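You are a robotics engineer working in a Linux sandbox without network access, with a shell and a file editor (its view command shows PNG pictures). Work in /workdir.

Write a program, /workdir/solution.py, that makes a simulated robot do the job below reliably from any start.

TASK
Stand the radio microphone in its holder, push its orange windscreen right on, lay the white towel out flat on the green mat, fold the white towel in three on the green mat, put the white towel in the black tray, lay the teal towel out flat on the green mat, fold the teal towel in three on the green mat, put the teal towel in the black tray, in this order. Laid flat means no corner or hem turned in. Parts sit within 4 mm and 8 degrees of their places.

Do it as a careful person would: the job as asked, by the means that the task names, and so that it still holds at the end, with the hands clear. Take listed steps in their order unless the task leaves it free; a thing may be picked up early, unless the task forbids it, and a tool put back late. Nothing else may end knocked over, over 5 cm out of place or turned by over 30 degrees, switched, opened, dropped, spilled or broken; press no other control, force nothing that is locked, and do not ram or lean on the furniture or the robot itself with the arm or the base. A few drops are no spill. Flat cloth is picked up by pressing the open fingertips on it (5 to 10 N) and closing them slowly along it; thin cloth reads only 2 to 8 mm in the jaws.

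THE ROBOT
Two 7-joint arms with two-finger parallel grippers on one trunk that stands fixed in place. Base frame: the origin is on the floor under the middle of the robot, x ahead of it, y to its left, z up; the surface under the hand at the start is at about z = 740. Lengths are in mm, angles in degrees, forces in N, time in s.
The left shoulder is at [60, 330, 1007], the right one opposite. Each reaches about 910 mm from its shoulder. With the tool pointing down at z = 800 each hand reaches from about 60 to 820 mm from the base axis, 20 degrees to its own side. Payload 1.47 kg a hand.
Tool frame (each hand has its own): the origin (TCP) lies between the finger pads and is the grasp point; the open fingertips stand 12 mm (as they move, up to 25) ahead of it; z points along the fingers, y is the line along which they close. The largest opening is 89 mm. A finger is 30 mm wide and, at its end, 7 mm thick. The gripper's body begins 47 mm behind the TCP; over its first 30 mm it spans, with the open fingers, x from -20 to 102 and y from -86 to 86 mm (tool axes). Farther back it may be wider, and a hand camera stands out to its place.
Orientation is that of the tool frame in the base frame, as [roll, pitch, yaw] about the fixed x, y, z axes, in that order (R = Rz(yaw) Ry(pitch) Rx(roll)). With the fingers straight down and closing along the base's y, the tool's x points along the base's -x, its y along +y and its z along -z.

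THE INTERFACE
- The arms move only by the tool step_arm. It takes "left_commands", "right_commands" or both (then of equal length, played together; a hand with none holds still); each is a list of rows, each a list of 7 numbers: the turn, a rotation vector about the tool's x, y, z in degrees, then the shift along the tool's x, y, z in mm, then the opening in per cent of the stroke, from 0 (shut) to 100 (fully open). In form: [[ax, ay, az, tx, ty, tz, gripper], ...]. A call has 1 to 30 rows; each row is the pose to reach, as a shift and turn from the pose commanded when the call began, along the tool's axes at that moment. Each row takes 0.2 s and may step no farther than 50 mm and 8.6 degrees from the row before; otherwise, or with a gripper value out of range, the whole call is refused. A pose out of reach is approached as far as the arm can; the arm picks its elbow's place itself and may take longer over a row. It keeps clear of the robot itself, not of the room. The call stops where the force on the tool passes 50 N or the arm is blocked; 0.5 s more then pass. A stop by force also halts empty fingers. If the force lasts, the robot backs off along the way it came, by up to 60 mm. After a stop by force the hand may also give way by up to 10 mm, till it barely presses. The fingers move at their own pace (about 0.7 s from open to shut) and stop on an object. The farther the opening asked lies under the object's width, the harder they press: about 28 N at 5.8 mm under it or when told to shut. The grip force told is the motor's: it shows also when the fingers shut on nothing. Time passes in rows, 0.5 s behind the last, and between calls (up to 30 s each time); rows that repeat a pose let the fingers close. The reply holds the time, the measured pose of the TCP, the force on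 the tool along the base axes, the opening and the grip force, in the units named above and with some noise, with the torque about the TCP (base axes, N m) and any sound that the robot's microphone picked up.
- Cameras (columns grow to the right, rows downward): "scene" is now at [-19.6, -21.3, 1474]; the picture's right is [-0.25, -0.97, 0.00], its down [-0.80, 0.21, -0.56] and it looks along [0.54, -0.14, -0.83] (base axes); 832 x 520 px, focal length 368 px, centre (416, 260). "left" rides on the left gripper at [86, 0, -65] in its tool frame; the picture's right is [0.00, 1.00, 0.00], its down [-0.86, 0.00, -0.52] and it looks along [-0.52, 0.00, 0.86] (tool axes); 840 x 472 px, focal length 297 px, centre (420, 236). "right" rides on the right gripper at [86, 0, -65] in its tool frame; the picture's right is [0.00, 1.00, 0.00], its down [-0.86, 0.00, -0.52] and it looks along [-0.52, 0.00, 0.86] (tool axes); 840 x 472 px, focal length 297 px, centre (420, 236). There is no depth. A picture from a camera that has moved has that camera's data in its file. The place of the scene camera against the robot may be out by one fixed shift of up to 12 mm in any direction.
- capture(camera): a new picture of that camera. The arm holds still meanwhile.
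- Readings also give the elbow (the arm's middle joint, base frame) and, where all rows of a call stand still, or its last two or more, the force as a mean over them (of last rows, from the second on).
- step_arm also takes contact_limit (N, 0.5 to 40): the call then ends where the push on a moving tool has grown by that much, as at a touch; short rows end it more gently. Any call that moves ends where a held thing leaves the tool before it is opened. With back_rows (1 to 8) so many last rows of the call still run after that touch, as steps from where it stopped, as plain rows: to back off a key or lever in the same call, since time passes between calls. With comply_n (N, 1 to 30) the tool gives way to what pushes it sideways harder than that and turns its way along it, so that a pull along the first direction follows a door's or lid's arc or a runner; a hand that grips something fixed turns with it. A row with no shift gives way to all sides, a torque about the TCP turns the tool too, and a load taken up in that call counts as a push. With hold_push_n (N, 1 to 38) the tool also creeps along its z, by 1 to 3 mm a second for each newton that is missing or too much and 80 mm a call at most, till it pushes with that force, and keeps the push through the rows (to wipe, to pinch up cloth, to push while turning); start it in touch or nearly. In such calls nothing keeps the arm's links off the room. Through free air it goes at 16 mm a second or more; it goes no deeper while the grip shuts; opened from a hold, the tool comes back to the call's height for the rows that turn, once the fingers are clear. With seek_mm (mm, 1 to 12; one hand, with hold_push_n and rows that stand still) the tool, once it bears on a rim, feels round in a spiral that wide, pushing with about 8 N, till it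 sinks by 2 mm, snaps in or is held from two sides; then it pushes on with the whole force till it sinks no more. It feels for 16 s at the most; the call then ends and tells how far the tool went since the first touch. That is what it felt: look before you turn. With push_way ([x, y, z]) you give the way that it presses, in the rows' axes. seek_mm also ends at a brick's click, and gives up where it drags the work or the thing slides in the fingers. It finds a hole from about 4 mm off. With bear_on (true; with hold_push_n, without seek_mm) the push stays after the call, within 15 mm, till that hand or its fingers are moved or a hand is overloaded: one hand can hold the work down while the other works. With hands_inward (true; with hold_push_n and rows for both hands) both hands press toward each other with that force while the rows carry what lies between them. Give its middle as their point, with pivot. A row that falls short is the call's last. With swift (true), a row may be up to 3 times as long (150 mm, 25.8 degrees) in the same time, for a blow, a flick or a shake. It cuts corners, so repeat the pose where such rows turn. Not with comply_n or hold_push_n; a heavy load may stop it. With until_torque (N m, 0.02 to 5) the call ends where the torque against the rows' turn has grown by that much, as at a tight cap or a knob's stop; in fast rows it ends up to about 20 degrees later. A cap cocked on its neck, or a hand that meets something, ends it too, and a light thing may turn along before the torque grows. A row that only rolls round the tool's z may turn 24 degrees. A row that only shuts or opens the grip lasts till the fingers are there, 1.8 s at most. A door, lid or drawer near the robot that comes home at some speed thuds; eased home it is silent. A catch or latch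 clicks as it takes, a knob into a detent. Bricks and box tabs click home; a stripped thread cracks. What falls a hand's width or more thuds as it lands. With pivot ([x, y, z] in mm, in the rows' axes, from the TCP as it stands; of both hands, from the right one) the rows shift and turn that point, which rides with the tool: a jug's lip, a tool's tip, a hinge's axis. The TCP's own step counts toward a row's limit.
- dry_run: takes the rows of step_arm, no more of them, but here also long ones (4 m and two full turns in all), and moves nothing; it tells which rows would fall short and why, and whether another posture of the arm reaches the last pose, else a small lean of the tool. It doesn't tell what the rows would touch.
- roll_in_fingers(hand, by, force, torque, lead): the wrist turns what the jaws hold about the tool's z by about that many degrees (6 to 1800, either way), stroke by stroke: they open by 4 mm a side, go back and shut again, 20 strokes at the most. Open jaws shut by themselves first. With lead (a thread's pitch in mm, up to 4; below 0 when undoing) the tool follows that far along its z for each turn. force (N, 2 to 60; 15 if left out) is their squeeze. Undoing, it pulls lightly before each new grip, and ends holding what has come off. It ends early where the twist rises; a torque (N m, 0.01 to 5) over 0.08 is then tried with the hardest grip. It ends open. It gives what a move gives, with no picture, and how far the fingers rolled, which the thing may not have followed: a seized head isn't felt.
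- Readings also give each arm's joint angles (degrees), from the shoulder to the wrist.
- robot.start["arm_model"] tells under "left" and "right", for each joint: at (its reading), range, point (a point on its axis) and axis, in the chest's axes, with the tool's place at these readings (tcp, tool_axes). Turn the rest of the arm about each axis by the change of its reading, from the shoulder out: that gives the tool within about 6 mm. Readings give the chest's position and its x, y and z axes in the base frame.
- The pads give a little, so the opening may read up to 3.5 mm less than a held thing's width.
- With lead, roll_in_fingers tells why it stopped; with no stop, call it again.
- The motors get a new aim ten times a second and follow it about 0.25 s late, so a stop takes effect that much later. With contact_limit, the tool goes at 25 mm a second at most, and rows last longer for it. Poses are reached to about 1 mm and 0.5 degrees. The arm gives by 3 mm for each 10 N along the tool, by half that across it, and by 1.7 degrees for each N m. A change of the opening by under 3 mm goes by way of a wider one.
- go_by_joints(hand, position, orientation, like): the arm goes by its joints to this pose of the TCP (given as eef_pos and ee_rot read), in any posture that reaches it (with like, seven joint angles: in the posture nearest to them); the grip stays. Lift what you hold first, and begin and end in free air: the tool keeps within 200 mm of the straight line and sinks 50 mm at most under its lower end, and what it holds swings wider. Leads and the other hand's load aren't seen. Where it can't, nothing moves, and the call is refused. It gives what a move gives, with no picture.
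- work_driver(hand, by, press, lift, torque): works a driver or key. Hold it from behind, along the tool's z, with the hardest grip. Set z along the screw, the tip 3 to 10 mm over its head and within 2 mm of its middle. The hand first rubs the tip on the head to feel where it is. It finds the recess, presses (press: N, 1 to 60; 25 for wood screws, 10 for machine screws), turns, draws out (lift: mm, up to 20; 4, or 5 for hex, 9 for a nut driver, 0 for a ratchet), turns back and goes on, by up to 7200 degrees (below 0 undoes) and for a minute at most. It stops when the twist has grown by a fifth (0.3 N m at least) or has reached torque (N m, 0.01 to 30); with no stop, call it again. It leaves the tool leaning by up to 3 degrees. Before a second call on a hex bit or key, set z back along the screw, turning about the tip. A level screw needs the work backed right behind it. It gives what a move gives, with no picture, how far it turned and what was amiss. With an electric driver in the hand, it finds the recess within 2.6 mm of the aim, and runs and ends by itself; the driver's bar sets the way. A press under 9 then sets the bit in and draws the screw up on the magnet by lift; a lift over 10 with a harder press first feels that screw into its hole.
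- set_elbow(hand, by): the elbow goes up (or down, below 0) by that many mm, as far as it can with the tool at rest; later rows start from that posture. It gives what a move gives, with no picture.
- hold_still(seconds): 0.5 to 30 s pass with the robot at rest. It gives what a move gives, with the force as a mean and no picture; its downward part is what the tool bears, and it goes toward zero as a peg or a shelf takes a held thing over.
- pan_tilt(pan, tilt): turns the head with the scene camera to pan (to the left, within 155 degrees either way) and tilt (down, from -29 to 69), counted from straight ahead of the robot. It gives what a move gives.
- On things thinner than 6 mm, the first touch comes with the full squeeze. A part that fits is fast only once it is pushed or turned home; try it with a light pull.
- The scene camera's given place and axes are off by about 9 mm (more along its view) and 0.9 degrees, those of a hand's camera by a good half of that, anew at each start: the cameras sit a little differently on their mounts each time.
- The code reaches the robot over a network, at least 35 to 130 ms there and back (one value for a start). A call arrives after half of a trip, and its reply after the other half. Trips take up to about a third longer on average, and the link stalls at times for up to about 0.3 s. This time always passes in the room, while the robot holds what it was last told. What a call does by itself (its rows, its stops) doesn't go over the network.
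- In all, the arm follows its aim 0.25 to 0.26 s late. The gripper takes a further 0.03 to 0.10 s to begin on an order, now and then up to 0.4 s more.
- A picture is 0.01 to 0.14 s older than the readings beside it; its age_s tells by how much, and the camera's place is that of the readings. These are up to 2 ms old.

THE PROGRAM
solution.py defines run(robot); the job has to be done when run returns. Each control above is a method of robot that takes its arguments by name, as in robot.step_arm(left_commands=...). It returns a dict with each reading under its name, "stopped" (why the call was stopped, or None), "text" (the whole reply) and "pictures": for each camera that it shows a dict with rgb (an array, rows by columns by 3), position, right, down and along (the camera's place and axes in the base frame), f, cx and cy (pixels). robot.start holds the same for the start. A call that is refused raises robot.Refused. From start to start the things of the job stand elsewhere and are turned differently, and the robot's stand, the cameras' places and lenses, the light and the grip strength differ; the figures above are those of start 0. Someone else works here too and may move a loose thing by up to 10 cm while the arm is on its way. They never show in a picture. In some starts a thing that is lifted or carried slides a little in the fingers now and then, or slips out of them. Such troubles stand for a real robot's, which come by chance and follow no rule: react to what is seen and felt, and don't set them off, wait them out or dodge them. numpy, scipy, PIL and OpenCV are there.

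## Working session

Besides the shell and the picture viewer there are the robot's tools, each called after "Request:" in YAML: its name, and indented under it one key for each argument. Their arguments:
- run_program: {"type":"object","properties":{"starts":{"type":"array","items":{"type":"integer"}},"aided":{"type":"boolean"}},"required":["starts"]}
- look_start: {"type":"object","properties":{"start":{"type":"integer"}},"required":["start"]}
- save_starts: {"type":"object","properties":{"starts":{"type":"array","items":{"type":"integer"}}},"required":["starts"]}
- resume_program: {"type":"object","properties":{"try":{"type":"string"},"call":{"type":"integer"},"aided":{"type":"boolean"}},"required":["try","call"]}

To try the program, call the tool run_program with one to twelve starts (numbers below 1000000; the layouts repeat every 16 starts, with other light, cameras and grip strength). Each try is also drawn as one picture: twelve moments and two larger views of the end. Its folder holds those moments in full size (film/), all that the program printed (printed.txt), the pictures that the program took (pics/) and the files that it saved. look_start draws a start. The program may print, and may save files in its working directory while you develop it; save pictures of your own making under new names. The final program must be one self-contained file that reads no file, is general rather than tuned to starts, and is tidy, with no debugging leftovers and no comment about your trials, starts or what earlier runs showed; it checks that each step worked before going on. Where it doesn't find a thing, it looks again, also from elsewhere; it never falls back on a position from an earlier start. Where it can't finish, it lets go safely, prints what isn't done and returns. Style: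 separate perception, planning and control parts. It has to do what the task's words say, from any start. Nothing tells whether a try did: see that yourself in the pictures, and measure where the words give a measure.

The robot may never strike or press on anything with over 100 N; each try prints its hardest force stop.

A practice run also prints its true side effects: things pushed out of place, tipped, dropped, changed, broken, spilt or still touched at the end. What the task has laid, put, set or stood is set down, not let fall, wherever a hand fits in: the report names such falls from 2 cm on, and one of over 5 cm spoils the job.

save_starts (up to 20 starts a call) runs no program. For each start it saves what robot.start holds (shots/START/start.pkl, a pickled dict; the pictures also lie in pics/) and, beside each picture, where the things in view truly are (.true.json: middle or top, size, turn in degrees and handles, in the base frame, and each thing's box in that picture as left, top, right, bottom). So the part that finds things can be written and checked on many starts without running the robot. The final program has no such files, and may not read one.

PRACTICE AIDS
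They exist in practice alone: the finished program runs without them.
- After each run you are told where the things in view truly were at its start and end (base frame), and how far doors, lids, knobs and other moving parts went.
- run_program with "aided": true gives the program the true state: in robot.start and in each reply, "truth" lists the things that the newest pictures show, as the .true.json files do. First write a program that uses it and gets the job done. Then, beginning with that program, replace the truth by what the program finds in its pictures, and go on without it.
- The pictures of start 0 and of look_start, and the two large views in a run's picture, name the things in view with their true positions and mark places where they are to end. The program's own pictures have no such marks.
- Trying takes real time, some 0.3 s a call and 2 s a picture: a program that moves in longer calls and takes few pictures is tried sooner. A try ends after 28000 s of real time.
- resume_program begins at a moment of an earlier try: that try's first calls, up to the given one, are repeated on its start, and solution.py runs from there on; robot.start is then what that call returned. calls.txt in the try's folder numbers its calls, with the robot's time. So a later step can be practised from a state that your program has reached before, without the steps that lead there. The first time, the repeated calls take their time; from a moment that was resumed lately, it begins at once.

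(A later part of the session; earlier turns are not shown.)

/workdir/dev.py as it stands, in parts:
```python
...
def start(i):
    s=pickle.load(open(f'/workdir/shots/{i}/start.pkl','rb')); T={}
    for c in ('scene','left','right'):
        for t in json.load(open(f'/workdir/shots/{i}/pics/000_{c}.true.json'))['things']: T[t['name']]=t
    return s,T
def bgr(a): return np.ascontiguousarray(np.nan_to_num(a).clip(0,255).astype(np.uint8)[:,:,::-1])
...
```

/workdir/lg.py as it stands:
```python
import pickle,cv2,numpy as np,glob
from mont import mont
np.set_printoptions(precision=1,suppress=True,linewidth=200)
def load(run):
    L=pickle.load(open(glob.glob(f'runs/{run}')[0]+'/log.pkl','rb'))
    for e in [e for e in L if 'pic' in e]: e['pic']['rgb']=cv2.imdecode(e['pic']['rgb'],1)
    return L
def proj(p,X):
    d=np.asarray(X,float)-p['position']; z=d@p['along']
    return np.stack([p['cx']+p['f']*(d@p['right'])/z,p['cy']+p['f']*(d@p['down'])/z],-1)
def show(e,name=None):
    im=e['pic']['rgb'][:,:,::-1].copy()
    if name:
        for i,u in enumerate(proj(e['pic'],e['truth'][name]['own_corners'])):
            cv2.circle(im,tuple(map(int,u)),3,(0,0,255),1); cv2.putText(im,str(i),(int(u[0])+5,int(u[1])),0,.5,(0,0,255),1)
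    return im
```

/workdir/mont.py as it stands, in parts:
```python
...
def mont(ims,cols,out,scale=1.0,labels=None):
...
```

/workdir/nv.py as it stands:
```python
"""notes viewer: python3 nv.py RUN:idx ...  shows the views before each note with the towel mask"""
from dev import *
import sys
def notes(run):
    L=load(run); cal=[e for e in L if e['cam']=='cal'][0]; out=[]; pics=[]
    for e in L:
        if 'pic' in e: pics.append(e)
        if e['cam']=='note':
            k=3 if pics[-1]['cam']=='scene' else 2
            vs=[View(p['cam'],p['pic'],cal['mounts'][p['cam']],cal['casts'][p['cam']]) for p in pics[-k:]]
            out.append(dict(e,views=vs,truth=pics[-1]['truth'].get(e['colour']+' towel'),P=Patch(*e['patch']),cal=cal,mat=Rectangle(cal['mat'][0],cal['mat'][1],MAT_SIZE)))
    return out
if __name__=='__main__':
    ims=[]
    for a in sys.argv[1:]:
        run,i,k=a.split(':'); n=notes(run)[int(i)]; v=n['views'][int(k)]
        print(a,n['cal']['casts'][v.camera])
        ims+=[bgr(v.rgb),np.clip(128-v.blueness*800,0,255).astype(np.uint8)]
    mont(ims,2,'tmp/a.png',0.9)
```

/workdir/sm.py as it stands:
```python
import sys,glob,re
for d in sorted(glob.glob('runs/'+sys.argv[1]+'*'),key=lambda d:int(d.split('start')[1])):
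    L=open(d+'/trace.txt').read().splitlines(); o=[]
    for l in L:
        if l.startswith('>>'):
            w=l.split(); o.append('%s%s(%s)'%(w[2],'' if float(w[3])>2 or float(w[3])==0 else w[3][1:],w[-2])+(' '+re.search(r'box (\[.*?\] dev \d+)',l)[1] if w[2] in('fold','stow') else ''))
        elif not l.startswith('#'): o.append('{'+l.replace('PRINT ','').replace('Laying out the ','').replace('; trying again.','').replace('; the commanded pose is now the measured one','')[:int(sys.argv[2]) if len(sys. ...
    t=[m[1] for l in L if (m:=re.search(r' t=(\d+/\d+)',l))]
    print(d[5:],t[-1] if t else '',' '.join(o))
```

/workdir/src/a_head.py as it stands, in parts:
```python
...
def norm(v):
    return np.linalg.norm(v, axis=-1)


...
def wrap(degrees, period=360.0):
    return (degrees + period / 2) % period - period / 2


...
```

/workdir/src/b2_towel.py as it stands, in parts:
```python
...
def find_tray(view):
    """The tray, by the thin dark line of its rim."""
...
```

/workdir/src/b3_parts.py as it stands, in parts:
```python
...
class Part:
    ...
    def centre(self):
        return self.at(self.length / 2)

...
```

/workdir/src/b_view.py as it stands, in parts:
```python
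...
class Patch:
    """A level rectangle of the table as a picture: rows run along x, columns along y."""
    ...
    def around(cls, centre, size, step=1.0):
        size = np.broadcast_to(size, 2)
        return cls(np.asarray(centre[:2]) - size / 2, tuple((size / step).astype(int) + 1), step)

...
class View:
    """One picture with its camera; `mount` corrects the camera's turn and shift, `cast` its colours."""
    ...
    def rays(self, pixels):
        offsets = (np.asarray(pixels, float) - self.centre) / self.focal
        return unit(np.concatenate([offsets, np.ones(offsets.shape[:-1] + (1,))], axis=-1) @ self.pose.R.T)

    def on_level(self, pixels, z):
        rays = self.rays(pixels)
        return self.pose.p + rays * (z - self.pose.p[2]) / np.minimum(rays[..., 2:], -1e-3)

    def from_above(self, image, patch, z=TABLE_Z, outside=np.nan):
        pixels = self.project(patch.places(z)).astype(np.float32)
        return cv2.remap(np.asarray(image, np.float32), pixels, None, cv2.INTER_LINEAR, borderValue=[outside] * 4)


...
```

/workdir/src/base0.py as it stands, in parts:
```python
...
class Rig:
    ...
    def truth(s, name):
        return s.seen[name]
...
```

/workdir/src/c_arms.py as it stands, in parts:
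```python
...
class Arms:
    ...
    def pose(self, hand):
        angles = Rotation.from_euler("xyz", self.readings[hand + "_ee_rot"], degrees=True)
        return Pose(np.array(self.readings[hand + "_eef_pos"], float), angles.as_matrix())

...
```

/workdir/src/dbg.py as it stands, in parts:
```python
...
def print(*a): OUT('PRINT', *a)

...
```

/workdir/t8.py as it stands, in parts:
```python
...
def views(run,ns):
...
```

```bash
cd /workdir && cat src/c2_microphone.py ov.py; python3 sm.py 008 110; ls runs
```

```text
# ----------------------------------------------------------------------------
# Control: the microphone
# ----------------------------------------------------------------------------

class Handling:
    """Carries out one transfer of one part."""

    def __init__(self, station, transfer, part):
        self.station, self.arms = station, station.arms
        self.transfer, self.hand, self.part = transfer, transfer.hand, part
        self.in_hand = None

    @property
    def aim(self):
        return self.arms.aim[self.hand]

    def _go(self, way, speed=100):
        self.arms.move({self.hand: way}, speed=speed)

    def _holds(self):
        return self.arms.opening[self.hand] < 1 and self.arms.gap(self.hand) > 20

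    def _shut(self):
        self.arms.grip({self.hand: 0.0}, rows=4)
        self.arms.settle()
        if not self._holds():
            raise Trouble("the fingers shut on nothing")

    def _grasp(self):
        arms, hand, grasp = self.arms, self.hand, self.transfer.grasp
        arms.swing(hand, self.transfer.entry)
        arms.move({hand: grasp.backed(STAND_OFF)}, {hand: self.transfer.width})
        if not is_still_there(self.part, self.station.look_round()):
            raise Trouble("the part has moved")
        self._go(grasp.backed(60))
        if arms.touch(hand, grasp.p - self.aim.p, force=6) and norm(self.aim.p - grasp.p) > 4:
            raise Trouble("the fingers met something on their way")
        self._shut()
        self.in_hand = self.part.carried(arms.pose(hand), ORIGIN)

    def _carry(self):
        self._go(self.transfer.lift)
        self.arms.swing(self.hand, self.transfer.arrival[0])

    def _lower_onto(self, pose):
        self._go(pose.shifted(20 * UP))
        self.arms.touch(self.hand, -30 * UP, force=3, speed=10)

    def _leave(self):
        self.arms.grip({self.hand: self.transfer.width}, rows=3)
        self.arms.glide({self.hand: leaving(self.aim)}, speed=100)
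        self.arms.swing(self.hand, self.station.watch_pose(self.hand))

    def _line_up(self, base, goal, height):
        """Brings the held part `height` over its `goal` on `base`, also if it has slid in the fingers."""
        eye = np.array([min(base.top[0] - 130, 640), base.top[1] + 340, base.top[2] / 2 + 620])
        self.arms.glide({"left": look_pose(eye, base.top - 90 * UP, level(eye - base.top))})
        self._go(self.transfer.arrival)
        for _ in range(4):
            views, pose = self.station.look_round(), self.arms.pose(self.hand)
            part = find_held(self.in_hand.carried(ORIGIN, pose), pose, views) if self._holds() else None
            if part is None:
                raise Trouble("the part is not in the fingers as it was taken")
            LINE(self.in_hand.carried(ORIGIN, pose), part, base)
            if not is_still_there(base, [view.without(part.rings()) for view in views]):
                raise Trouble("the holder has moved")
            self.in_hand = part.carried(pose, ORIGIN)
            hover = placing(pose, part, goal).shifted(height * goal.axis)
            self._go(hover, speed=45)
            if norm(hover.p - pose.p) < 4 and angle_between(part.axis, goal.axis) < 4:
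                return

    def _push_home(self, axis, distance, depth):
        """Pushes the held part `distance` along -axis; over the last `depth` it is inside its counterpart."""
        arms, hand = self.arms, self.hand
        home = self.aim.p - distance * axis
        for force in (7, 9, 11, 13):
            arms.touch(hand, -((self.aim.p - home) @ axis + 12) * axis, force, speed=12)
            short = (arms.pose(hand).p - home) @ axis
            if "snap" in arms.readings["text"] or short < 4 and (self.part.profile is MICROPHONE or force > 9):
                return
            if short > depth - 8:
                arms.grip({hand: 0.0}, rows=2, hold_push_n=8, seek_mm=5, push_way=(-axis @ self.aim.R).tolist())
            elif force > 7 or self.part.profile is WINDSCREEN:
                arms.grip({hand: arms.gap(hand) + 8}, rows=2)       # lets a jammed part right itself
                self._shut()
        if short > depth - 10:
            raise Trouble("the part does not go in")

    def set_down(self):
        self._grasp()
        self._carry()
        self._lower_onto(self.transfer.release)
        self._leave()

    def mount(self, base, goal):
        depth = (base.top - goal.foot) @ goal.axis
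        self._grasp()
        self._carry()
        self._line_up(base, goal, depth + HOVER)
        self._push_home(goal.axis, depth + HOVER, depth)
        self._leave()

    def press_on(self, goal):
        self._grasp()
        self._push_home(goal.axis, (self.part.foot - goal.foot) @ goal.axis, COVER_DEPTH)
        self._leave()

    def abandon(self):
        """Puts a part that is still held back where it was taken, and clears the hand away."""
        self.arms.settle()
        if self._holds() and self.transfer.lift:
            self.arms.glide({self.hand: self.aim.at_height(max(self.aim.p[2], self.transfer.arrival[-1].p[2]))}, speed=45)
            self.arms.swing(self.hand, self.transfer.arrival[0])
            self.arms.swing(self.hand, self.transfer.lift[-1])
            self._go(self.transfer.lift[0])
            self._lower_onto(self.transfer.grasp)
        self._leave()


class Microphone:
    """Stands the microphone in its holder and pushes the windscreen on; looks again after every transfer."""

    def __init__(self, station):
        self.station, self.arms = station, station.arms
        self.shoulders = {hand: chain.shoulder for hand, chain in self.arms.chain.items()}
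        self.table = Patch.around([570, station.mat.centre[1]], np.array([800, 1300]), step=2)
        self.kit = None

    def survey(self):
        station, self.kit = self.station, Kit()
        views = station.watch_mat()
        self.kit.complete_from(views, self.table)
        for hand, ahead, aside in (("right", 330, -120), ("left", 330, 200), ("right", 0, -300), ("left", 0, 350)):
            if self.kit.missing:
                OUT('missing', self.kit.missing)
                target = station.mat.centre + ahead * AHEAD + aside * LEFT
                views = [station.look_from(hand, at_height([540, target[1]], 1160), target),
                         station.look(OTHER[hand]), station.look("scene")]
                self.kit.complete_from(views, self.table)
                station.withdraw()
        if self.kit.missing:
            raise Trouble("not in sight: " + ", ".join(self.kit.missing))
        KIT(self.kit)
        return self.kit

    def _plan(self, part, transfers, others=None):
        joints = {hand: self.arms.joints(hand) for hand in HANDS}
        transfer = Room(part, others or self.kit.parts, self.kit.board).first_feasible(self.arms.chain, joints, transfers)
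        return transfer and Handling(self.station, transfer, part)

    def _clearings(self):
        return [self.station.mat.to_base(place) for place in ((70, 40), (70, -150), (-40, 130))]

    def _plan_covering(self, microphone):
        kit = self.kit
        return self._plan(kit.windscreen, covering_transfers(kit.windscreen, microphone, self.shoulders["right"]),
                          [kit.holder, microphone])

    def _plan_windscreen_staging(self):
        windscreen = self.kit.windscreen
        return self._plan(windscreen, windscreen_staging_transfers(windscreen, self._clearings(), self.shoulders))

    def _next_for_standing(self):
        """The next transfer toward the standing microphone, and what to do with it."""
        kit, shoulder = self.kit, self.shoulders["right"]
        handling = None
        if not stands_firm(kit.holder, kit.board):
            room = Room(kit.holder, kit.parts, kit.board)
            handling = self._plan(kit.holder, levelling_transfers(kit.holder, room, shoulder))
        if not handling and self.station.mat.margin(kit.windscreen.centre) < 0 and not self._plan_covering(standing_in(kit.holder)):
            handling = self._plan_windscreen_staging()
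        if handling:
            return handling, handling.set_down
        handling = self._plan(kit.microphone, standing_transfers(kit.microphone, kit.holder, shoulder))
        if handling:
            return handling, lambda: handling.mount(kit.holder, standing_in(kit.holder))
        handling = self._plan(kit.microphone, microphone_staging_transfers(kit.microphone, self._clearings()))
        if handling:
            return handling, handling.set_down
        raise OutOfReach("no hand can bring the microphone to its holder")

    def _next_for_covering(self):
        kit, goal = self.kit, seated_on(self.kit.microphone)
        if norm(kit.windscreen.foot - goal.foot) < COVER_DEPTH + 5:
            handling = self._plan(kit.windscreen, pressing_transfers(kit.windscreen, self.shoulders["right"]), [kit.holder])
            if handling:
                return handling, lambda: handling.press_on(goal)
        handling = self._plan_covering(kit.microphone)
        if handling:
            return handling, lambda: handling.mount(kit.microphone, goal)
        handling = self._plan_windscreen_staging()
        if handling:
            return handling, handling.set_down
        raise OutOfReach("no hand can bring the windscreen to the microphone")

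    def _work_until(self, is_done):
        kit = self.kit or self.survey()
        for _ in range(9):
            if is_done(kit):
                return
            handling, action = self._next_for_covering() if kit.stands() else self._next_for_standing()
            try:
                action()
            except Trouble as trouble:
                print(f"Setting up the microphone: {trouble}; trying again.")
                handling.abandon()
            kit = self.survey()
        if not is_done(kit):
            raise Trouble("too many tries")

    def stand(self):
        self._work_until(Kit.stands)

    def cover(self):
        self._work_until(Kit.is_covered)


"""outline viewer: python3 ov.py RUN[:i,j,k] ..."""
from nv import *
ims=[]
for a in sys.argv[1:]:
    run,*sel=a.split(':'); N=notes(run)
    for i in (eval('['+sel[0]+']') if sel else range(len(N))):
        n=N[i]; o=Outline.find(n['views'],n['colour'],n['mat'],n['P'])
        P=Patch.around(o.centre if o else n['mat'].centre,np.array([380,460]))
        ims.append(draw_outline(o,n['views'][1],n['truth']['own_corners'] if n['truth'] else None,[Pinch(*p) for p in n['pinches']],P,'%s:%d %s %.2f'%(run[9:],i,n['kind'],n['promise'])))
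mont(ims,5 if len(ims)>12 else 4,'tmp/a.png',0.7 if len(ims)>12 else 0.85)
008_start2 50/68 {VARIANT 3 30.0 0} {EXC move:830 < look_from:865 < survey:961 < lay_flat:1138 < run:1220 < run:1265 <run_path>.Trouble: the right }
008_start3 52/70 {VARIANT 3 38.0 0} {EXC move:830 < look_from:865 < survey:961 < lay_flat:1138 < run:1220 < run:1265 <run_path>.Trouble: the right }
008_start5 51/70 {VARIANT 1 30.0 0} {EXC move:830 < look_from:865 < survey:961 < lay_flat:1138 < run:1220 < run:1265 <run_path>.Trouble: the right }
008_start7 48/77 {VARIANT 2 38.0 0} {EXC move:830 < look_from:865 < survey:961 < lay_flat:1138 < run:1220 < run:1265 <run_path>.Trouble: the right }
008_start8 48/67 {VARIANT 1 38.0 0} {EXC move:830 < look_from:865 < survey:961 < lay_flat:1138 < run:1220 < run:1265 <run_path>.Trouble: the right }
008_start9 50/72 {VARIANT 1 30.0 0} {EXC move:830 < look_from:865 < survey:961 < lay_flat:1138 < run:1220 < run:1265 <run_path>.Trouble: the right }
008_start10 709/2173 {VARIANT 1 38.0 0} hang.17(0.27) corners.58(0.36) corners.07(0.66) {white towel: stopped in row 8 (right hand): the held thing left the tool} hang.13(0.3) hem.98(0.51) fold(1.0) [296.8 296.7] dev 4 fold(0.69) [205.9 298.5] dev 7 stow(0.36) [103.6 293.2] dev 9 end(0.35) {VARIANT 2 30.0 0} hang.20(0.47) hem.90(0.48) hem.94(0.6) hem.94(0.92) corners.02(0.51) hang.19(0.36) corners.00(0.83) fold(1.0) [296.8 297.9] dev 7 fold(0.68) [196.1 295.6] dev 8 stow(0.34) [ 93.4 289.3] dev 5 end(0.33)
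008_start11 50/70 {VARIANT 2 38.0 0} {EXC move:830 < look_from:865 < survey:961 < lay_flat:1138 < run:1220 < run:1265 <run_path>.Trouble: the right }
008_start12 53/71 {VARIANT 3 30.0 0} {EXC move:830 < look_from:865 < survey:961 < lay_flat:1138 < run:1220 < run:1265 <run_path>.Trouble: the right }
008_start13 414/1256 {VARIANT 3 38.0 0} hang.20(0.33) hem.67(0.72) hem.99(0.81) hem.73(0.53) hang.19(0.37) corners.09(0.7) {white towel: the left hand does not hold the white towel} hem.99(0.7) hem.96(0.73) {EXC lay_flat:1147 < run:1220 < run:1265 <run_path>.Trouble: the white towel would not lie flat}
008_start14 653/2024 {VARIANT 0 30.0 0} hang.18(0.27) corners.94(0.47) hem.85(0.46) corners.08(0.8) hem.86(0.51) fold(1.0) [297.2 295.4] dev 8 fold(0.68) [197.2 297.3] dev 5 stow(0.36) [ 98.3 296.4] dev 4 end(0.35) {VARIANT 1 38.0 0} hang.19(0.41) hang.12(0.44) hem.89(0.44) hem.98(0.55) {teal towel: stopped in row 9 (left hand): the force on the tool passed its limit at 51 N (the readings are fro} hem.80(0.41) {teal towel: stopped in row 30 (left hand): the force on the tool passed its limit at 53 N (the readings are fr} hang.16(0.38) hang.12(0.37) hang.15(0.41) {EXC lay_flat:1147 < run:1220 < run:1265 <run_path>.Trouble: the teal towel would not lie flat}
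008_start15 49/68 {VARIANT 2 38.0 0} {EXC move:830 < look_from:865 < survey:961 < lay_flat:1138 < run:1220 < run:1265 <run_path>.Trouble: the right }
002_start0
003_start1
003_start13
003_start6
004_start1
004_start3
004_start4
004_start6
005_start0
005_start1
005_start2
005_start3
005_start4
005_start5
005_start6
005_start7
006_start6
007_start6
008_start10
008_start11
008_start12
008_start13
008_start14
008_start15
008_start2
008_start3
008_start5
008_start7
008_start8
008_start9
009_start0
009_start13
009_start7
010_start0
010_start2
010_start7
010_start9
011_start18
011_start19
011_start21
011_start23
011_start25
011_start28
011_start29
011_start30
012_start23
```

```bash
cd /workdir && grep -n -B6 "passed its limit" runs/008_start14/trace.txt | cut -c1-260 | head -40; python3 - <<'E'
import pickle
L=pickle.load(open('runs/008_start10/log.pkl','rb'))
t=[e for e in L if 'truth' in e][-1]['truth']
for k in t:
    if 'towel' in k or 'tray' in k or 'mat' in k: print(t[k])
E
grep '^>>' runs/008_start10/trace.txt | grep -E 'fold|stow|end' | cut -c1-200;  grep '^>>' runs/008_start14/trace.txt | grep -E 'fold|stow|end' | cut -c1-200
```

```text
258-#243 step6 t=472/1408  L [304.5, 66.7, 773.3] q76,3,-28,152,4,25,-135 f[-0.4, -0.3, 0.0] gap 42.9/0 R [476.7, -84.3, 771.1] q152,-41,-119,122,-51,48,116 f[0.5, -0.5, 0.3] gap 41.7/0 
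259-#244 step2 t=473/1411 {'hold_push_n': 7} L [304.2, 66.7, 768.5] q76,4,-28,152,5,24,-136 f[0.1, -0.2, 0.4] gap 42.9/0 R [476.9, -84.2, 767.0] q153,-42,-120,122,-51,47,116 f[-0.4, -0.3, 2.8] gap 42.3/0 
260-#245 step2 t=474/1416 {'hold_push_n': 7} L [305.0, 64.8, 767.1] q76,5,-28,152,6,24,-136 f[-0.7, 0.1, 4.4] gap 41.5/0 R [476.9, -84.0, 766.8] q153,-42,-120,122,-51,48,116 f[-0.0, -0.8, 5.8] gap 42.3/0 
261-#246 step5 t=482/1449 {'hold_push_n': 7} L [305.6, 64.7, 768.0] q76,5,-28,152,6,24,-136 f[-0.1, -0.8, 7.1] gap 5.1/18 R [476.9, -83.6, 768.1] q153,-42,-120,122,-51,48,116 f[-0.8, -0.6, 7.1] gap 7.5/6 
262-#247 step3 t=483/1459  L [304.6, 66.2, 779.7] q76,2,-28,152,2,26,-134 f[0.2, -0.3, 0.2] gap 4.8/17 R [476.1, -83.5, 779.4] q151,-40,-118,122,-50,49,115 f[0.6, 0.3, 0.1] gap 4.3/28 
263-#248 step30 t=490/1496  L [246.7, 34.1, 1027.4] q44,-27,11,132,6,73,76 f[2.4, -26.1, -0.2] gap 5.3/18 R [286.7, -146.6, 1024.0] q88,-50,-35,140,-26,83,146 f[-2.7, 27.3, -0.3] gap 4.3/28 
264:#249 step10 t=492/1513  L [226.1, 15.5, 1068.8] q34,-29,21,126,12,79,129 f[-1.4, -10.9, 0.0] gap 5.3/18 R [236.3, -158.5, 1067.3] q84,-56,-24,139,-19,91,157 f[1.4, 10.9, 0.2] gap 3.9/28 stops so far: 1, the hardest at 51 N | stopped in row 9 (left hand): t
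265:PRINT Laying out the teal towel: stopped in row 9 (left hand): the force on the tool passed its limit at 51 N (the readings are from after the stop); the commanded pose is now the measured one; trying again.
--
277-#260 step14 t=515/1583  L [277.0, -61.9, 870.4] q52,4,9,130,-0,47,-162 f[0.0, 0.2, 0.7] gap 41.9/0 R [449.0, -138.4, 871.8] q123,-54,-85,128,-58,72,69 f[-0.2, -0.2, 0.5] gap 41.9/0 stops so far: 1, the hardest at 51 N
278-#261 step6 t=517/1587  L [275.9, -61.7, 772.1] q56,16,5,133,-2,31,-161 f[0.2, 0.6, 0.6] gap 41.9/0 R [448.2, -137.8, 774.2] q130,-58,-100,131,-70,62,74 f[-0.5, -0.8, 2.4] gap 41.9/0 stops so far: 1, the hardest at 51 N
279-#262 step2 t=518/1591 {'hold_push_n': 7} L [276.1, -62.1, 767.7] q56,17,5,133,-2,30,-161 f[-0.0, -0.0, 1.5] gap 42.5/0 R [448.6, -137.8, 771.7] q130,-58,-101,131,-70,62,74 f[0.6, 0.2, 2.3] gap 41.9/0 stops so far: 1, the hardest at 51 N
280-#263 step2 t=519/1595 {'hold_push_n': 7} L [276.6, -62.9, 766.9] q56,17,5,133,-3,30,-161 f[-0.8, 1.0, 4.7] gap 42.5/1 R [448.7, -137.7, 770.4] q130,-58,-101,131,-70,62,74 f[-0.1, -0.1, 3.4] gap 41.9/0 stops so far: 1, the hardest at 51 N
281-#264 step5 t=527/1636 {'hold_push_n': 7} L [277.6, -63.4, 767.8] q56,17,4,133,-3,30,-160 f[0.9, 0.8, 7.0] gap 7.1/5 R [448.9, -136.6, 772.2] q130,-58,-101,131,-70,62,74 f[-0.2, 1.0, 7.2] gap 10.2/26 stops so far: 1, the hardest at 51 N
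282-#265 step3 t=528/1642  L [275.9, -62.7, 779.5] q56,15,5,133,-3,32,-161 f[0.4, -0.3, -0.4] gap 6.7/4 R [448.5, -137.9, 783.0] q129,-57,-99,131,-68,63,73 f[-0.4, -0.6, -0.6] gap 9.4/24 stops so far: 1, the hardest at 51 N
283:#266 step30 t=535/1677  L [451.4, -49.7, 990.8] q55,11,-10,100,-4,66,1 f[-0.8, -2.4, -1.0] gap 6.7/4 R [561.2, -156.4, 994.7] q143,-42,-100,88,-38,91,105 f[-0.6, 1.4, -1.1] gap 8.8/23 stops so far: 2, the hardest at 53 N | stopped in row 30 (left hand): th
284:PRINT Laying out the teal towel: stopped in row 30 (left hand): the force on the tool passed its limit at 53 N (the readings are from after the stop) (hand on the other arm); the commanded pose is now the measured one; trying again.
{'name': 'white towel', 'centre': [380.0, 366.0, 754.0], 'corners': [[324.0, 222.0, 748.0], [428.0, 227.0, 753.0], [436.0, 508.0, 752.0], [343.0, 508.0, 769.0]], 'top_z': 773.0, 'own_corners': [[425.0, 497.0, 754.0], [343.0, 508.0, 769.0], [346.0, 233.0, 764.0], [406.0, 221.0, 757.0]], 'lies_open': 0.35}
{'name': 'green mat', 'top': [425.0, -120.0, 740.0], 'size': [520.0, 430.0], 'yaw': 90.0}
{'name': 'stage tray', 'top': [332.0, 360.0, 744.0], 'size': [344.0, 244.0], 'yaw': -91.0}
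{'name': 'teal towel', 'centre': [270.0, 355.0, 755.0], 'corners': [[220.0, 493.0, 758.0], [228.0, 216.0, 758.0], [318.0, 216.0, 760.0], [317.0, 494.0, 749.0]], 'top_z': 779.0, 'own_corners': [[310.0, 218.0, 753.0], [232.0, 215.0, 772.0], [227.0, 499.0, 769.0], [304.0, 494.0, 753.0]], 'lies_open': 0.33}
{'name': 'black tray', 'centre': [332.0, 360.0, 752.0], 'size': [350.0, 250.0, 25.0], 'yaw': -91.0, 'tilt': 0, 'foot_top_z': [740.0, 765.0]}
>> white fold 167.00 cov 0.98 box [296.8 296.7] dev 4 [[275, 74, 749], [567, 78, 752], [572, -217, 747], [278, -214, 743]] 1.0 752.0
>> white fold 191.93 cov 0.68 box [205.9 298.5] dev 7 [[455, 71, 749], [554, 80, 752], [563, -216, 747], [440, -215, 755]] 0.69 760.0
>> white stow 0.00 cov 0.34 box [103.6 293.2] dev 9 [[460, 72, 749], [379, 76, 772], [391, -216, 762], [461, -211, 755]] 0.36 772.0
>> white end 0.00 cov 0.34 box [103.6 293.2] dev 9 [[425, 497, 754], [343, 508, 769], [346, 233, 764], [406, 221, 757]] 0.35 773.0
>> teal fold 171.00 cov 0.98 box [296.8 297.9] dev 7 [[281, -216, 743], [569, -215, 751], [574, 76, 743], [282, 79, 745]] 1.0 751.0
>> teal fold 186.14 cov 0.65 box [196.1 295.6] dev 8 [[455, -216, 752], [560, -214, 750], [559, 80, 743], [451, 80, 754]] 0.68 761.0
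>> teal stow 0.00 cov 0.30 box [ 93.4 289.3] dev 5 [[462, -215, 756], [379, -214, 763], [394, 79, 778], [465, 77, 752]] 0.34 778.0
>> teal end 0.00 cov 0.30 box [ 93.4 289.3] dev 5 [[310, 218, 753], [232, 215, 772], [227, 499, 769], [304, 494, 753]] 0.33 779.0
>> white fold 171.00 cov 0.98 box [297.2 295.4] dev 8 [[288, 82, 748], [572, 78, 743], [570, -219, 746], [275, -205, 744]] 1.0 751.0
>> white fold 187.19 cov 0.66 box [197.2 297.3] dev 5 [[448, 84, 749], [568, 72, 743], [554, -225, 746], [448, -209, 758]] 0.68 763.0
>> white stow 0.00 cov 0.33 box [ 98.3 296.4] dev 4 [[465, 85, 748], [390, 78, 773], [391, -216, 760], [449, -207, 763]] 0.36 773.0
>> white end 0.00 cov 0.33 box [ 98.3 296.4] dev 4 [[537, 546, 751], [460, 540, 775], [467, 252, 762], [535, 258, 759]] 0.35 775.0
```

```bash
cd /workdir && cat t8.py nv.py dev.py | head -90; sed -n 1,45p src/b1_mat.py; python3 - <<'E'
import json,glob,numpy as np
o=[]
for i in range(16):
    T=json.load(open(glob.glob(f'/workdir/shots/{i}/pics/*scene.true.json')[0]))
    T=T if isinstance(T,list) else T.get('things',T)
    for t in T:
        if 'towel' in t['name']:
            c=np.array(t['corners']); o.append((i,t['name'][0],int(c[:,0].min()),int(c[:,0].max()),int(t['top_z'])))
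print(o)
E
```

```text
from dev import *
import dev,sys
def views(run,ns):
    L=load(run); cal=[e for e in L if e['cam']=='cal'][0]; s,_=start(0); ch={h:Chain(s['arm_model'][h],s['chest position'],s['chest axes']) for h in HANDS}; out=[]
    for e in L:
        if 'pic' in e and (ns is None or e['n'] in ns):
            v=View(e['cam'],e['pic'],cal['mounts'][e['cam']],cal['casts'][e['cam']]); r=e['read']; v.n=e['n']; v.truth=e['truth']; v.read=r
            for h in HANDS:
                P=Pose(np.array(r[h+'_eef_pos']),Rotation.from_euler('xyz',r[h+'_ee_rot'],degrees=True).as_matrix())
                el,wr,fl=ch[h].forward(np.array(r[h+'_joint angles']))[1][[3,5,6]]; cube=box_corners(np.array([[(-40,)*3,(40,)*3]]))[0]
                for c in [*P.to_base(box_corners(hand_boxes(r[h+'_finger_gap']))),np.vstack([el+cube,wr+cube]),np.vstack([wr+cube,fl+cube])]: v.blank_out(c)
            out.append(v)
    return out,Rectangle(cal['mat'][0],cal['mat'][1],MAT_SIZE)
def crop(v,X,r=90,s=2):
    u=v.project(np.array(X)).astype(int); im=bgr(v.rgb); im[v.blind>0]=im[v.blind>0]*.6+[100,0,0]
    return cv2.resize(np.pad(im,((400,400),(400,400),(0,0)))[u[1]+400-r:u[1]+400+r,u[0]+400-r:u[0]+400+r],None,fx=s,fy=s)
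if __name__=='__main__':
    dev.FIT=lambda p,s:print('  ',np.round(p.centre),round(p.tilt),round(s,2))
    rows=[]
    for run,n in (('011_start21',72),('011_start28',90),('011_start28',147)):
        V,mat=views(run,range(n-4,n+3)); V=V[-3:]; print([v.n for v in V]); T=V[-1].truth
        h=Part(np.array(T['microphone holder']['centre'])-26*UP,UP,HOLDER); print(find_standing_microphone(V,h) is not None)
        rows.append(np.hstack([crop(v,h.at(130)) for v in V]))
    cv2.imwrite('tmp/a.png',np.vstack(rows))
"""notes viewer: python3 nv.py RUN:idx ...  shows the views before each note with the towel mask"""
from dev import *
import sys
def notes(run):
    L=load(run); cal=[e for e in L if e['cam']=='cal'][0]; out=[]; pics=[]
    for e in L:
        if 'pic' in e: pics.append(e)
        if e['cam']=='note':
            k=3 if pics[-1]['cam']=='scene' else 2
            vs=[View(p['cam'],p['pic'],cal['mounts'][p['cam']],cal['casts'][p['cam']]) for p in pics[-k:]]
            out.append(dict(e,views=vs,truth=pics[-1]['truth'].get(e['colour']+' towel'),P=Patch(*e['patch']),cal=cal,mat=Rectangle(cal['mat'][0],cal['mat'][1],MAT_SIZE)))
    return out
if __name__=='__main__':
    ims=[]
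    for a in sys.argv[1:]:
        run,i,k=a.split(':'); n=notes(run)[int(i)]; v=n['views'][int(k)]
        print(a,n['cal']['casts'][v.camera])
        ims+=[bgr(v.rgb),np.clip(128-v.blueness*800,0,255).astype(np.uint8)]
    mont(ims,2,'tmp/a.png',0.9)
import pickle,json,glob,os
from lg import load,mont
for f in sorted(glob.glob('/workdir/src/[ab]_*.py'))+sorted(glob.glob('/workdir/src/b[0-9]_*.py'))+['/workdir/src/p_kin.py']+sorted(glob.glob('/workdir/src/p[0-9]_*.py')):
    exec(compile(open(f).read(),f,'exec'))
def start(i):
    s=pickle.load(open(f'/workdir/shots/{i}/start.pkl','rb')); T={}
    for c in ('scene','left','right'):
        for t in json.load(open(f'/workdir/shots/{i}/pics/000_{c}.true.json'))['things']: T[t['name']]=t
    return s,T
def bgr(a): return np.ascontiguousarray(np.nan_to_num(a).clip(0,255).astype(np.uint8)[:,:,::-1])
if os.path.exists('/workdir/tmp/a.png'): os.remove('/workdir/tmp/a.png')
def draw_outline(o,view,truth=None,grasps=None,P=None,text=''):
    P=P or o.patch
    im=bgr(view.from_above(view.rgb,P,743))[::-1,::-1].copy()
    def px(X):
        c=(np.asarray(X)[:2]-P.origin)/P.step; return (int(round(P.shape[1]-1-c[1])),int(round(P.shape[0]-1-c[0])))
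    if o is not None:
        for X,h in zip(o.places,o.heights): cv2.circle(im,px(X),1,(255,255,0) if h<4 else (0,200,255) if h<9 else (0,0,255),-1)
        for c in o.corners:
            cv2.putText(im,'%.1f'%c.trust,px(c.place-22*c.inward+[0,12,0]),0,.5,(0,255,255) if c.trust>.3 else (0,0,0),1+(c.trust>.3))
            if c.trust>.3:
                for h in c.hems: cv2.circle(im,px(h.places[-1]),4,(255,255,255),1)
    for i,X in enumerate(truth or []): cv2.circle(im,px(X),5,(255,0,255),2)
    for g in grasps or []: cv2.line(im,px(g.edge-8*g.inward),px(g.edge+g.bite*g.inward),(255,0,0),4)
    cv2.putText(im,text,(4,im.shape[0]-8),0,.6,(255,255,255),2)
    return im

FIT=lambda *a:None
# ----------------------------------------------------------------------------
# Perception: the mat, which also serves to calibrate the cameras
# ----------------------------------------------------------------------------

@dataclass
class Rectangle:
    centre: np.ndarray
    yaw: float
    size: np.ndarray

    @classmethod
    def enclosing(cls, places):
        """The smallest rectangle round the places, its first side the one nearer to the x axis."""
        centre, size, yaw = cv2.minAreaRect(np.ascontiguousarray(places[:, :2], np.float32))
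        swapped = abs(wrap(yaw, 180)) > 45
        return cls(at_height(centre, TABLE_Z), wrap(yaw, 90), np.array(size[::-1] if swapped else size))

    @property
    def axes(self):
        return np.array([heading(self.yaw), heading(self.yaw + 90)])

    def to_base(self, local):
        return self.centre + np.asarray(local, float) @ self.axes

    def to_local(self, places):
        return (places - self.centre) @ self.axes.T

    def margin(self, places):
        """How far the places lie inside the rectangle."""
        return np.min(self.size / 2 - np.abs(self.to_local(places)), axis=-1)


def mat_coloured(view):
    return (view.redness < -0.2) & (view.blueness < -0.18) & (view.brightness > 25)


def find_mat(view):
    patch = Patch.around([450, -100], np.array([900, 1500]), step=3)
    parts = blobs(opened(view.from_above(mat_coloured(view), patch, outside=0) > 0.5, 3), 1500)
    if not parts:
        return None
    found = Rectangle.enclosing(patch.place(np.argwhere(np.any(parts, axis=0))))
    return Rectangle(found.centre, found.yaw, MAT_SIZE) if np.all(abs(found.size - MAT_SIZE) < 45) else None


[(0, 'w', 242, 407, 795), (0, 't', 155, 439, 795), (1, 'w', 376, 487, 800), (1, 't', 221, 524, 798), (2, 'w', 370, 496, 799), (2, 't', 168, 436, 791), (3, 'w', 341, 481, 802), (3, 't', 253, 541, 795), (4, 'w', 307, 465, 803), (4, 't', 263, 565, 799), (5, 'w', 339, 479, 802), (5, 't', 182, 475, 796), (6, 'w', 199, 413, 802), (6, 't', 287, 590, 796), (7, 'w', 265, 464, 803), (7, 't', 283, 587, 798), (8, 'w', 272, 388, 800), (8, 't', 218, 494, 790), (9, 'w', 253, 391, 799), (9, 't', 304, 582, 794), (10, 'w', 247, 445, 801), (10, 't', 200, 495, 794), (11, 'w', 367, 508, 802), (11, 't', 200, 503, 795), (12, 'w', 277, 435, 799), (12, 't', 252, 527, 793), (13, 'w', 274,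 506, 806), (13, 't', 196, 488, 797), (14, 'w', 354, 518, 799), (14, 't', 275, 552, 795), (15, 'w', 333, 504, 801), (15, 't', 175, 468, 794)]
```

```bash
cd /workdir && sed -n 1,125p src/p2_parts.py; python3 - <<'E'
from dev import *
for i in (0,1,6,7,9):
    s,T=start(i); my=T['green mat']['top'][1]
    print(i,my,[(k,np.array(t.get('centre',t.get('top')))-[0,my,0],t.get('size'),t.get('yaw')) for k,t in T.items() if 'tub' in k or 'crate' in k], (np.array(T['teal towel']['corners'])[:,:2]-[0,my]).tolist())
print(list(T))
E
```

```text
# ----------------------------------------------------------------------------
# Planning: picking up and placing the microphone's parts
# ----------------------------------------------------------------------------

HOVER = 22.0             # a part waits this far above its counterpart
STAND_OFF = 85.0         # the hand waits this far behind a grasp
SWING_HEIGHT = 900.0     # the arm goes by its joints only above this


@dataclass
class Transfer:
    """How one hand takes a part, lifts it, brings it through `arrival` and lets it go at `release`."""
    hand: str
    width: float
    grasp: Pose
    lift: list
    arrival: list
    release: Pose

    @property
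    def entry(self):
        return raised(self.grasp.backed(STAND_OFF))


def raised(pose):
    return pose.at_height(max(pose.p[2], SWING_HEIGHT))


def lifting(grasp):
    return [grasp.shifted(40 * UP), raised(grasp.shifted(-np.clip(grasp.p[0] - 600, 0, 50) * AHEAD))]


def arriving(hover):
    """Comes from nearer and higher, with the fingers no flatter than the arm likes to swing them."""
    flatness = np.clip(angle_between(hover.R[:, 2], -UP) - 55, 0, 15)
    return [hover.turned(flatness * unit(swing(hover.R[:, 2], -UP)), hover.p).shifted(30 * UP - 95 * AHEAD), hover]


def leaving(release):
    backed = release.backed(STAND_OFF)
    return [backed, raised(backed.shifted(40 * UP - np.clip(backed.p[0] - 550, 0, 40) * AHEAD))]


class Room:
    """What stands in the way of a hand that handles `part`."""

    FARTHEST = 950.0

    def __init__(self, part, others, board):
        self.part, self.board = part, board
        self.places = np.vstack([other.rings(8, 16).reshape(-1, 3) for other in others if other is not part])

    def ground(self, places):
        return np.where(self.board.margin(places) > -3, BOARD_TOP, TABLE_Z)

    def has_space(self, pose, width, margin, held_at=None):
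        if held_at:
            part = self.part.carried(held_at, pose)
            radius = min(part.profile[:, 1].max(), part.length / 2)
            if self.distance_to_rod(part.at(radius), part.at(part.length - radius)) < radius + margin:
                return False
        boxes = hand_boxes(width)
        corners, local = pose.to_base(box_corners(boxes)), pose.to_tool(self.places)[:, None]
        return (np.min(corners[..., 2] - self.ground(corners)) > 1 and corners[..., 0].max() < self.FARTHEST
                and norm(local - np.clip(local, boxes[:, 0], boxes[:, 1])).min() > margin)

    def distance_to_rod(self, first, last):
        return norm(self.places - np.linspace(first, last, 12)[:, None]).min()

    def _check_arm(self, chain, joints):
        if joints is None or np.abs(joints[[0, 2, 4]]).max() > 110:
            raise OutOfReach
        elbow, wrist = chain.forward(joints)[1][[3, 5]]
        if wrist[2] < TABLE_Z + 85 or self.distance_to_rod(elbow, wrist) < 75:
            raise OutOfReach

    def _straight(self, chain, joints, poses, *space):
        """The joints after going through `poses` on straight legs."""
        for start, goal in zip(poses, poses[1:]):
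            fractions = np.linspace(1, 0, int(norm(goal.p - start.p) / 30) + 1, endpoint=False)
            route = (all(self.has_space(pose, *space) for pose in between(start, goal, fractions))
                     and chain.route(start, [goal], joints))
            joints = route[1] if route else None
            self._check_arm(chain, joints)
        return joints

    def _swing(self, chain, joints, goal, *space):
        """The joints after going by them to `goal`."""
        end = chain.posture(goal)
        self._check_arm(chain, end)
        if not all(self.has_space(chain.forward(step)[0], *space) for step in np.linspace(joints, end, 12)[1:]):
            raise OutOfReach
        return end

    def first_feasible(self, chains, joints, transfers):
        """The first transfer that an arm can make from these joint angles, or None."""
        lifted = {}
        for transfer in transfers:
            chain, grasp, width = chains[transfer.hand], transfer.grasp, transfer.width
            key = transfer.hand, width, grasp.p.tobytes(), grasp.R.tobytes()
            if not all(norm(pose.backed(250).p - chain.shoulder) < 730 and self.has_space(pose, width, 4)
                       for pose in (grasp, transfer.release)):
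                continue
            try:
                if key not in lifted:
                    lifted[key] = None
                    now = self._swing(chain, joints[transfer.hand], transfer.entry, width, 15)
                    now = self._straight(chain, now, [transfer.entry, grasp.backed(STAND_OFF), grasp], width, 4)
                    lifted[key] = self._straight(chain, now, [grasp] + transfer.lift, width, 2)
                if lifted[key] is not None:
                    now = self._swing(chain, lifted[key], transfer.arrival[0], width, 8, grasp)
                    now = self._straight(chain, now, transfer.arrival, width, 8, grasp)
                    self._straight(chain, now, [transfer.arrival[-1], transfer.release] + leaving(transfer.release), width, 4)
                    return transfer
            except OutOfReach:
                continue
        return None


def standing_in(holder):
    return Part(holder.at(SOCKET_FLOOR), holder.axis, MICROPHONE)


def seated_on(microphone):
    return Part(microphone.at(microphone.length - COVER_DEPTH), microphone.axis, WINDSCREEN)
0 -170.0 [] [[155.0, -572.0], [284.0, -790.0], [439.0, -673.0], [266.0, -541.0]]
1 -70.0 [] [[221.0, -627.0], [409.0, -827.0], [524.0, -699.0], [336.0, -602.0]]
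6 -120.0 [] [[287.0, -619.0], [471.0, -827.0], [590.0, -693.0], [402.0, -589.0]]
7 -170.0 [] [[283.0, -580.0], [472.0, -794.0], [587.0, -653.0], [400.0, -556.0]]
9 -70.0 [] [[306.0, -627.0], [490.0, -823.0], [582.0, -698.0], [304.0, -600.0]]
['microphone holder', 'radio microphone', 'foam windscreen', 'white towel', 'green mat', 'stage tray', 'teal towel', 'black tray', 'vocal board']
```

View /workdir/shots/6/pics/000_scene.png

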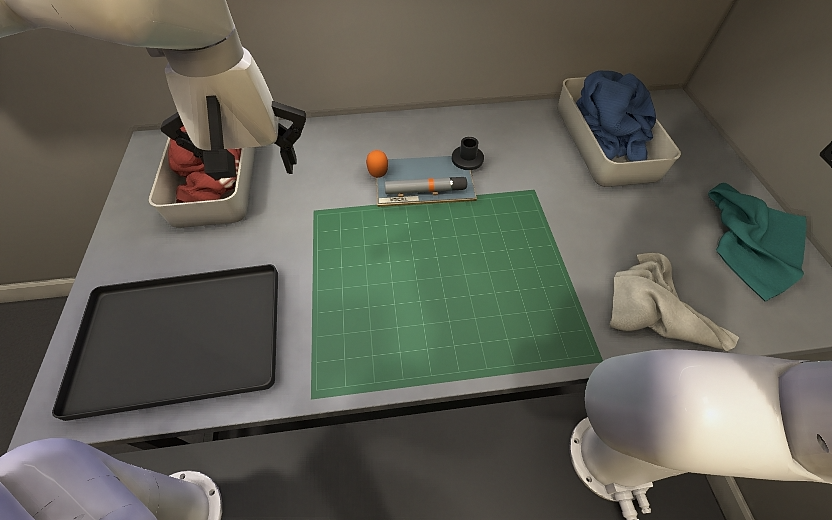

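```bash
cd /workdir && python3 - <<'E'
from dev import *
s,T=start(6); my=-120
v=View('scene',s['pictures']['scene'])
for u in [(688,88),(760,170),(830,255),(131,130),(831,345)]: print(u,(v.on_level(u,740)-[0,my,0]).round())
for u in [(735,0),(710,47),(688,88)]:
    r=v.rays(u); print([(v.pose.p+r*(x-v.pose.p[0])/r[0]-[0,my,0]).round() for x in (960,1000)])
for u in [(607,163),(680,158),(560,80),(605,184),(660,180)]: print(u,[(v.on_level(u,z)-[0,my,0]).round() for z in (740,840)])
ims=[]
for i in range(16):
    s,T=start(i); my=T['green mat']['top'][1]
    v=View('scene',s['pictures']['scene']); P=Patch.around([560,my-640],np.array([860,660]),step=3)
    im=bgr(v.from_above(v.rgb,P,745))[::-1,::-1].copy()
    for y in (-700,-800,-900): c=int(P.shape[1]-1-(my+y-P.origin[1])/3); im[::4,c]=255
    ims.append(im)
mont(ims,8,'tmp/a.png',0.9)
E
```

```text
(688, 88) [ 999. -829.  740.]
(760, 170) [ 649. -839.  740.]
(830, 255) [ 388. -837.  740.]
(131, 130) [998. 763. 740.]
(831, 345) [ 197. -699.  740.]
[array([ 960., -779., 1002.]), array([1000., -815.,  983.])]
[array([ 960., -786.,  887.]), array([1000., -823.,  863.])]
[array([ 960., -793.,  768.]), array([1000., -830.,  739.])]
(607, 163) [array([ 719., -469.,  740.]), array([ 619., -390.,  840.])]
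(680, 158) [array([ 715., -661.,  740.]), array([ 615., -556.,  840.])]
(560, 80) [array([1084., -464.,  740.]), array([ 934., -386.,  840.])]
(605, 184) [array([ 649., -436.,  740.]), array([ 558., -362.,  840.])]
(660, 180) [array([ 646., -575.,  740.]), array([ 556., -482.,  840.])]
```

View /workdir/tmp/a.png

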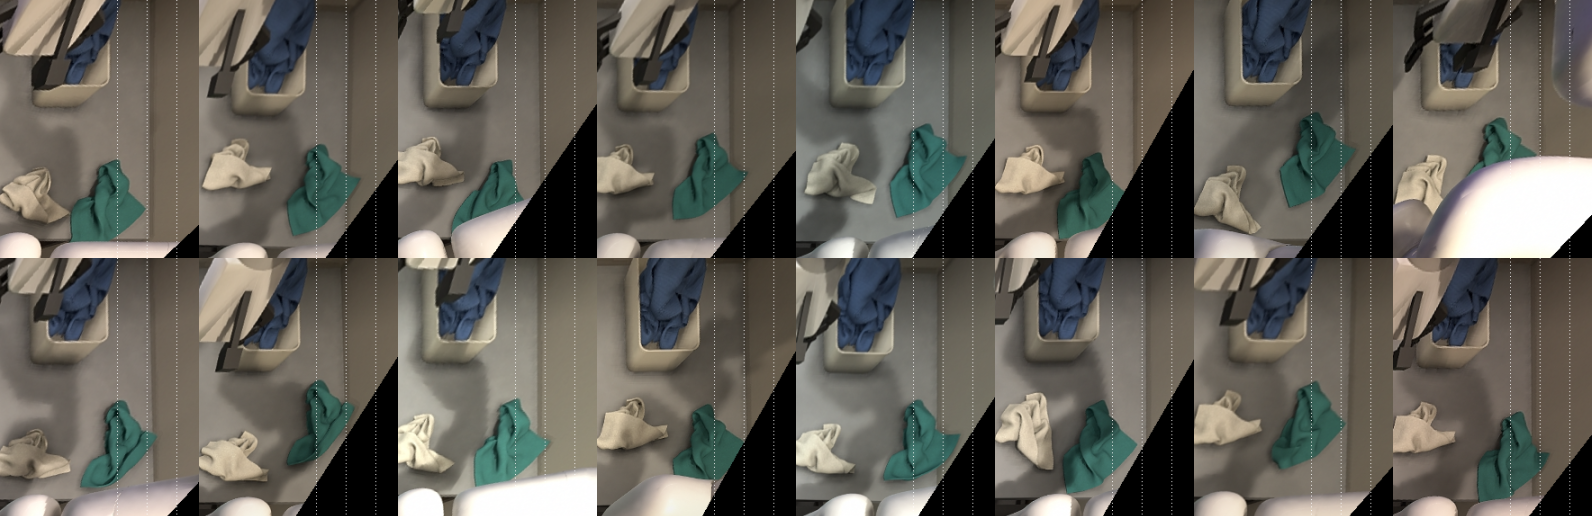

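```bash
cd /workdir && grep -h " dry " runs/*/trace.txt | cut -d' ' -f3- | sort | uniq -c | sort -rn | head -12; grep -h "fell short\|out of reach" runs/00[58]*/trace.txt | cut -c1-330 | head -5; cat > t10.py <<'E'
from t8 import *
import time
for d in sorted(glob.glob('runs/'+sys.argv[1]+'*')):
    try: V,mat=views(d[5:],None)
    except Exception as e: continue
    o=[]
    for v in [v for v in V if v.camera=='scene'][:int(sys.argv[2])]:
        T=v.truth.get('black tray'); t=find_tray(v)
        o.append('None' if t is None else '%.0f/%.0f'%(norm(t.centre[:2]-T['centre'][:2]),abs(wrap(t.yaw-T['yaw']-90,180))))
    print(d[5:],*o)
E
time python3 t10.py 011 7; python3 t10.py 008 3
```

```text
     28 every row is in reach
      1 right hand would fall short: row 1, 2 (row 1: the arm would meet the robot's body; short by 18.0 mm and 3.0 degrees; another posture of the arm reache
      1 left hand would fall short: row 1, 2 (row 1: the arm would meet the robot's body; short by 6.0 mm and 2.0 degrees; another posture of the arm reaches 
      1 left hand would fall short: row 1, 2 (row 1: the arm would meet the robot's body; short by 24.0 mm and 4.0 degrees; another posture of the arm reaches
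      1 left hand would fall short: row 1, 2 (row 1: joint 7 at its end (1 is at the shoulder); short by 77.0 mm and 15.0 degrees; another posture of the arm 
      1 left hand would fall short: row 1, 2 (row 1: joint 7 at its end (1 is at the shoulder); short by 56.0 mm and 13.0 degrees; another posture of the arm 
#30 step2 t=41/89  R [408.3, 118.6, 825.5] q37,29,17,103,-11,49,59 f[-0.1, -0.4, 0.2] gap 43.5/0 right hand out of reach, approached as far as the arm can: row 2 (row 2: the arm would meet the other arm; short by 19.0 mm and 0.0 degrees)
PRINT Laying out the white towel: the right hand fell short; trying again.
#31 step14 t=42/90  L [475.3, 170.9, 1106.9] q-4,-11,14,108,22,80,96 f[0.0, -0.2, 0.2] gap 88.8/0 R [408.2, 118.8, 825.7] q37,29,17,103,-11,49,59 f[0.0, 0.6, 0.2] gap 47.6/0 right hand out of reach, approached as far as the arm can: row 1 (row 1: the arm would meet the other arm; short by 42.0 mm and 0.0 degrees)
<run_path>.Trouble: the right hand fell short
#39 step4 t=63/116  L [321.0, -154.6, 858.4] q28,27,38,106,-20,54,-130 f[0.5, -0.3, -1.2] gap 44.5/0 R [443.5, -214.3, 845.1] q97,-10,-80,141,-15,42,51 f[-0.2, -0.1, 0.2] gap 44.2/0 left hand out of reach, approached as far as the arm can: row 1 (row 1: the arm would meet the other arm; short by 14.0 mm and 0.0 degrees)
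011_start18 1/1 1/1 1/1 1/1 1/1 1/1 1/1
011_start19 1/0 1/0 1/0 1/0 1/0 1/0 1/0
011_start21 2/0 2/0 2/0 2/0 2/0 2/0 1/0
011_start23 1/0 1/0 1/0 1/0 1/0 1/0 1/0
011_start25 2/1 2/0 2/1 2/1 2/1 2/1 2/1
011_start28 4/0 4/0 4/0 4/0 4/0 4/0 4/0
011_start29 2/0 2/0 2/0 2/0 2/0 2/0 2/0
011_start30 2/0 2/0 2/0 2/0 2/0 2/0 2/0
008_start10 2/0 2/0 2/0
008_start11 3/0 3/0 3/0
008_start12 2/0 2/0 2/0
008_start13 1/0 1/0 1/0
008_start14 1/0 1/0 1/0
008_start15 1/0 1/0 1/0
008_start2 4/1 4/1 4/1
008_start3 1/0 1/0 1/0
008_start5 1/0 1/0 1/0
008_start7 1/0 1/0 1/0
008_start8 3/0 3/0 3/0
008_start9 2/0 2/1 2/0
real	0m28.040s
user	0m26.245s
sys	0m1.415s
```

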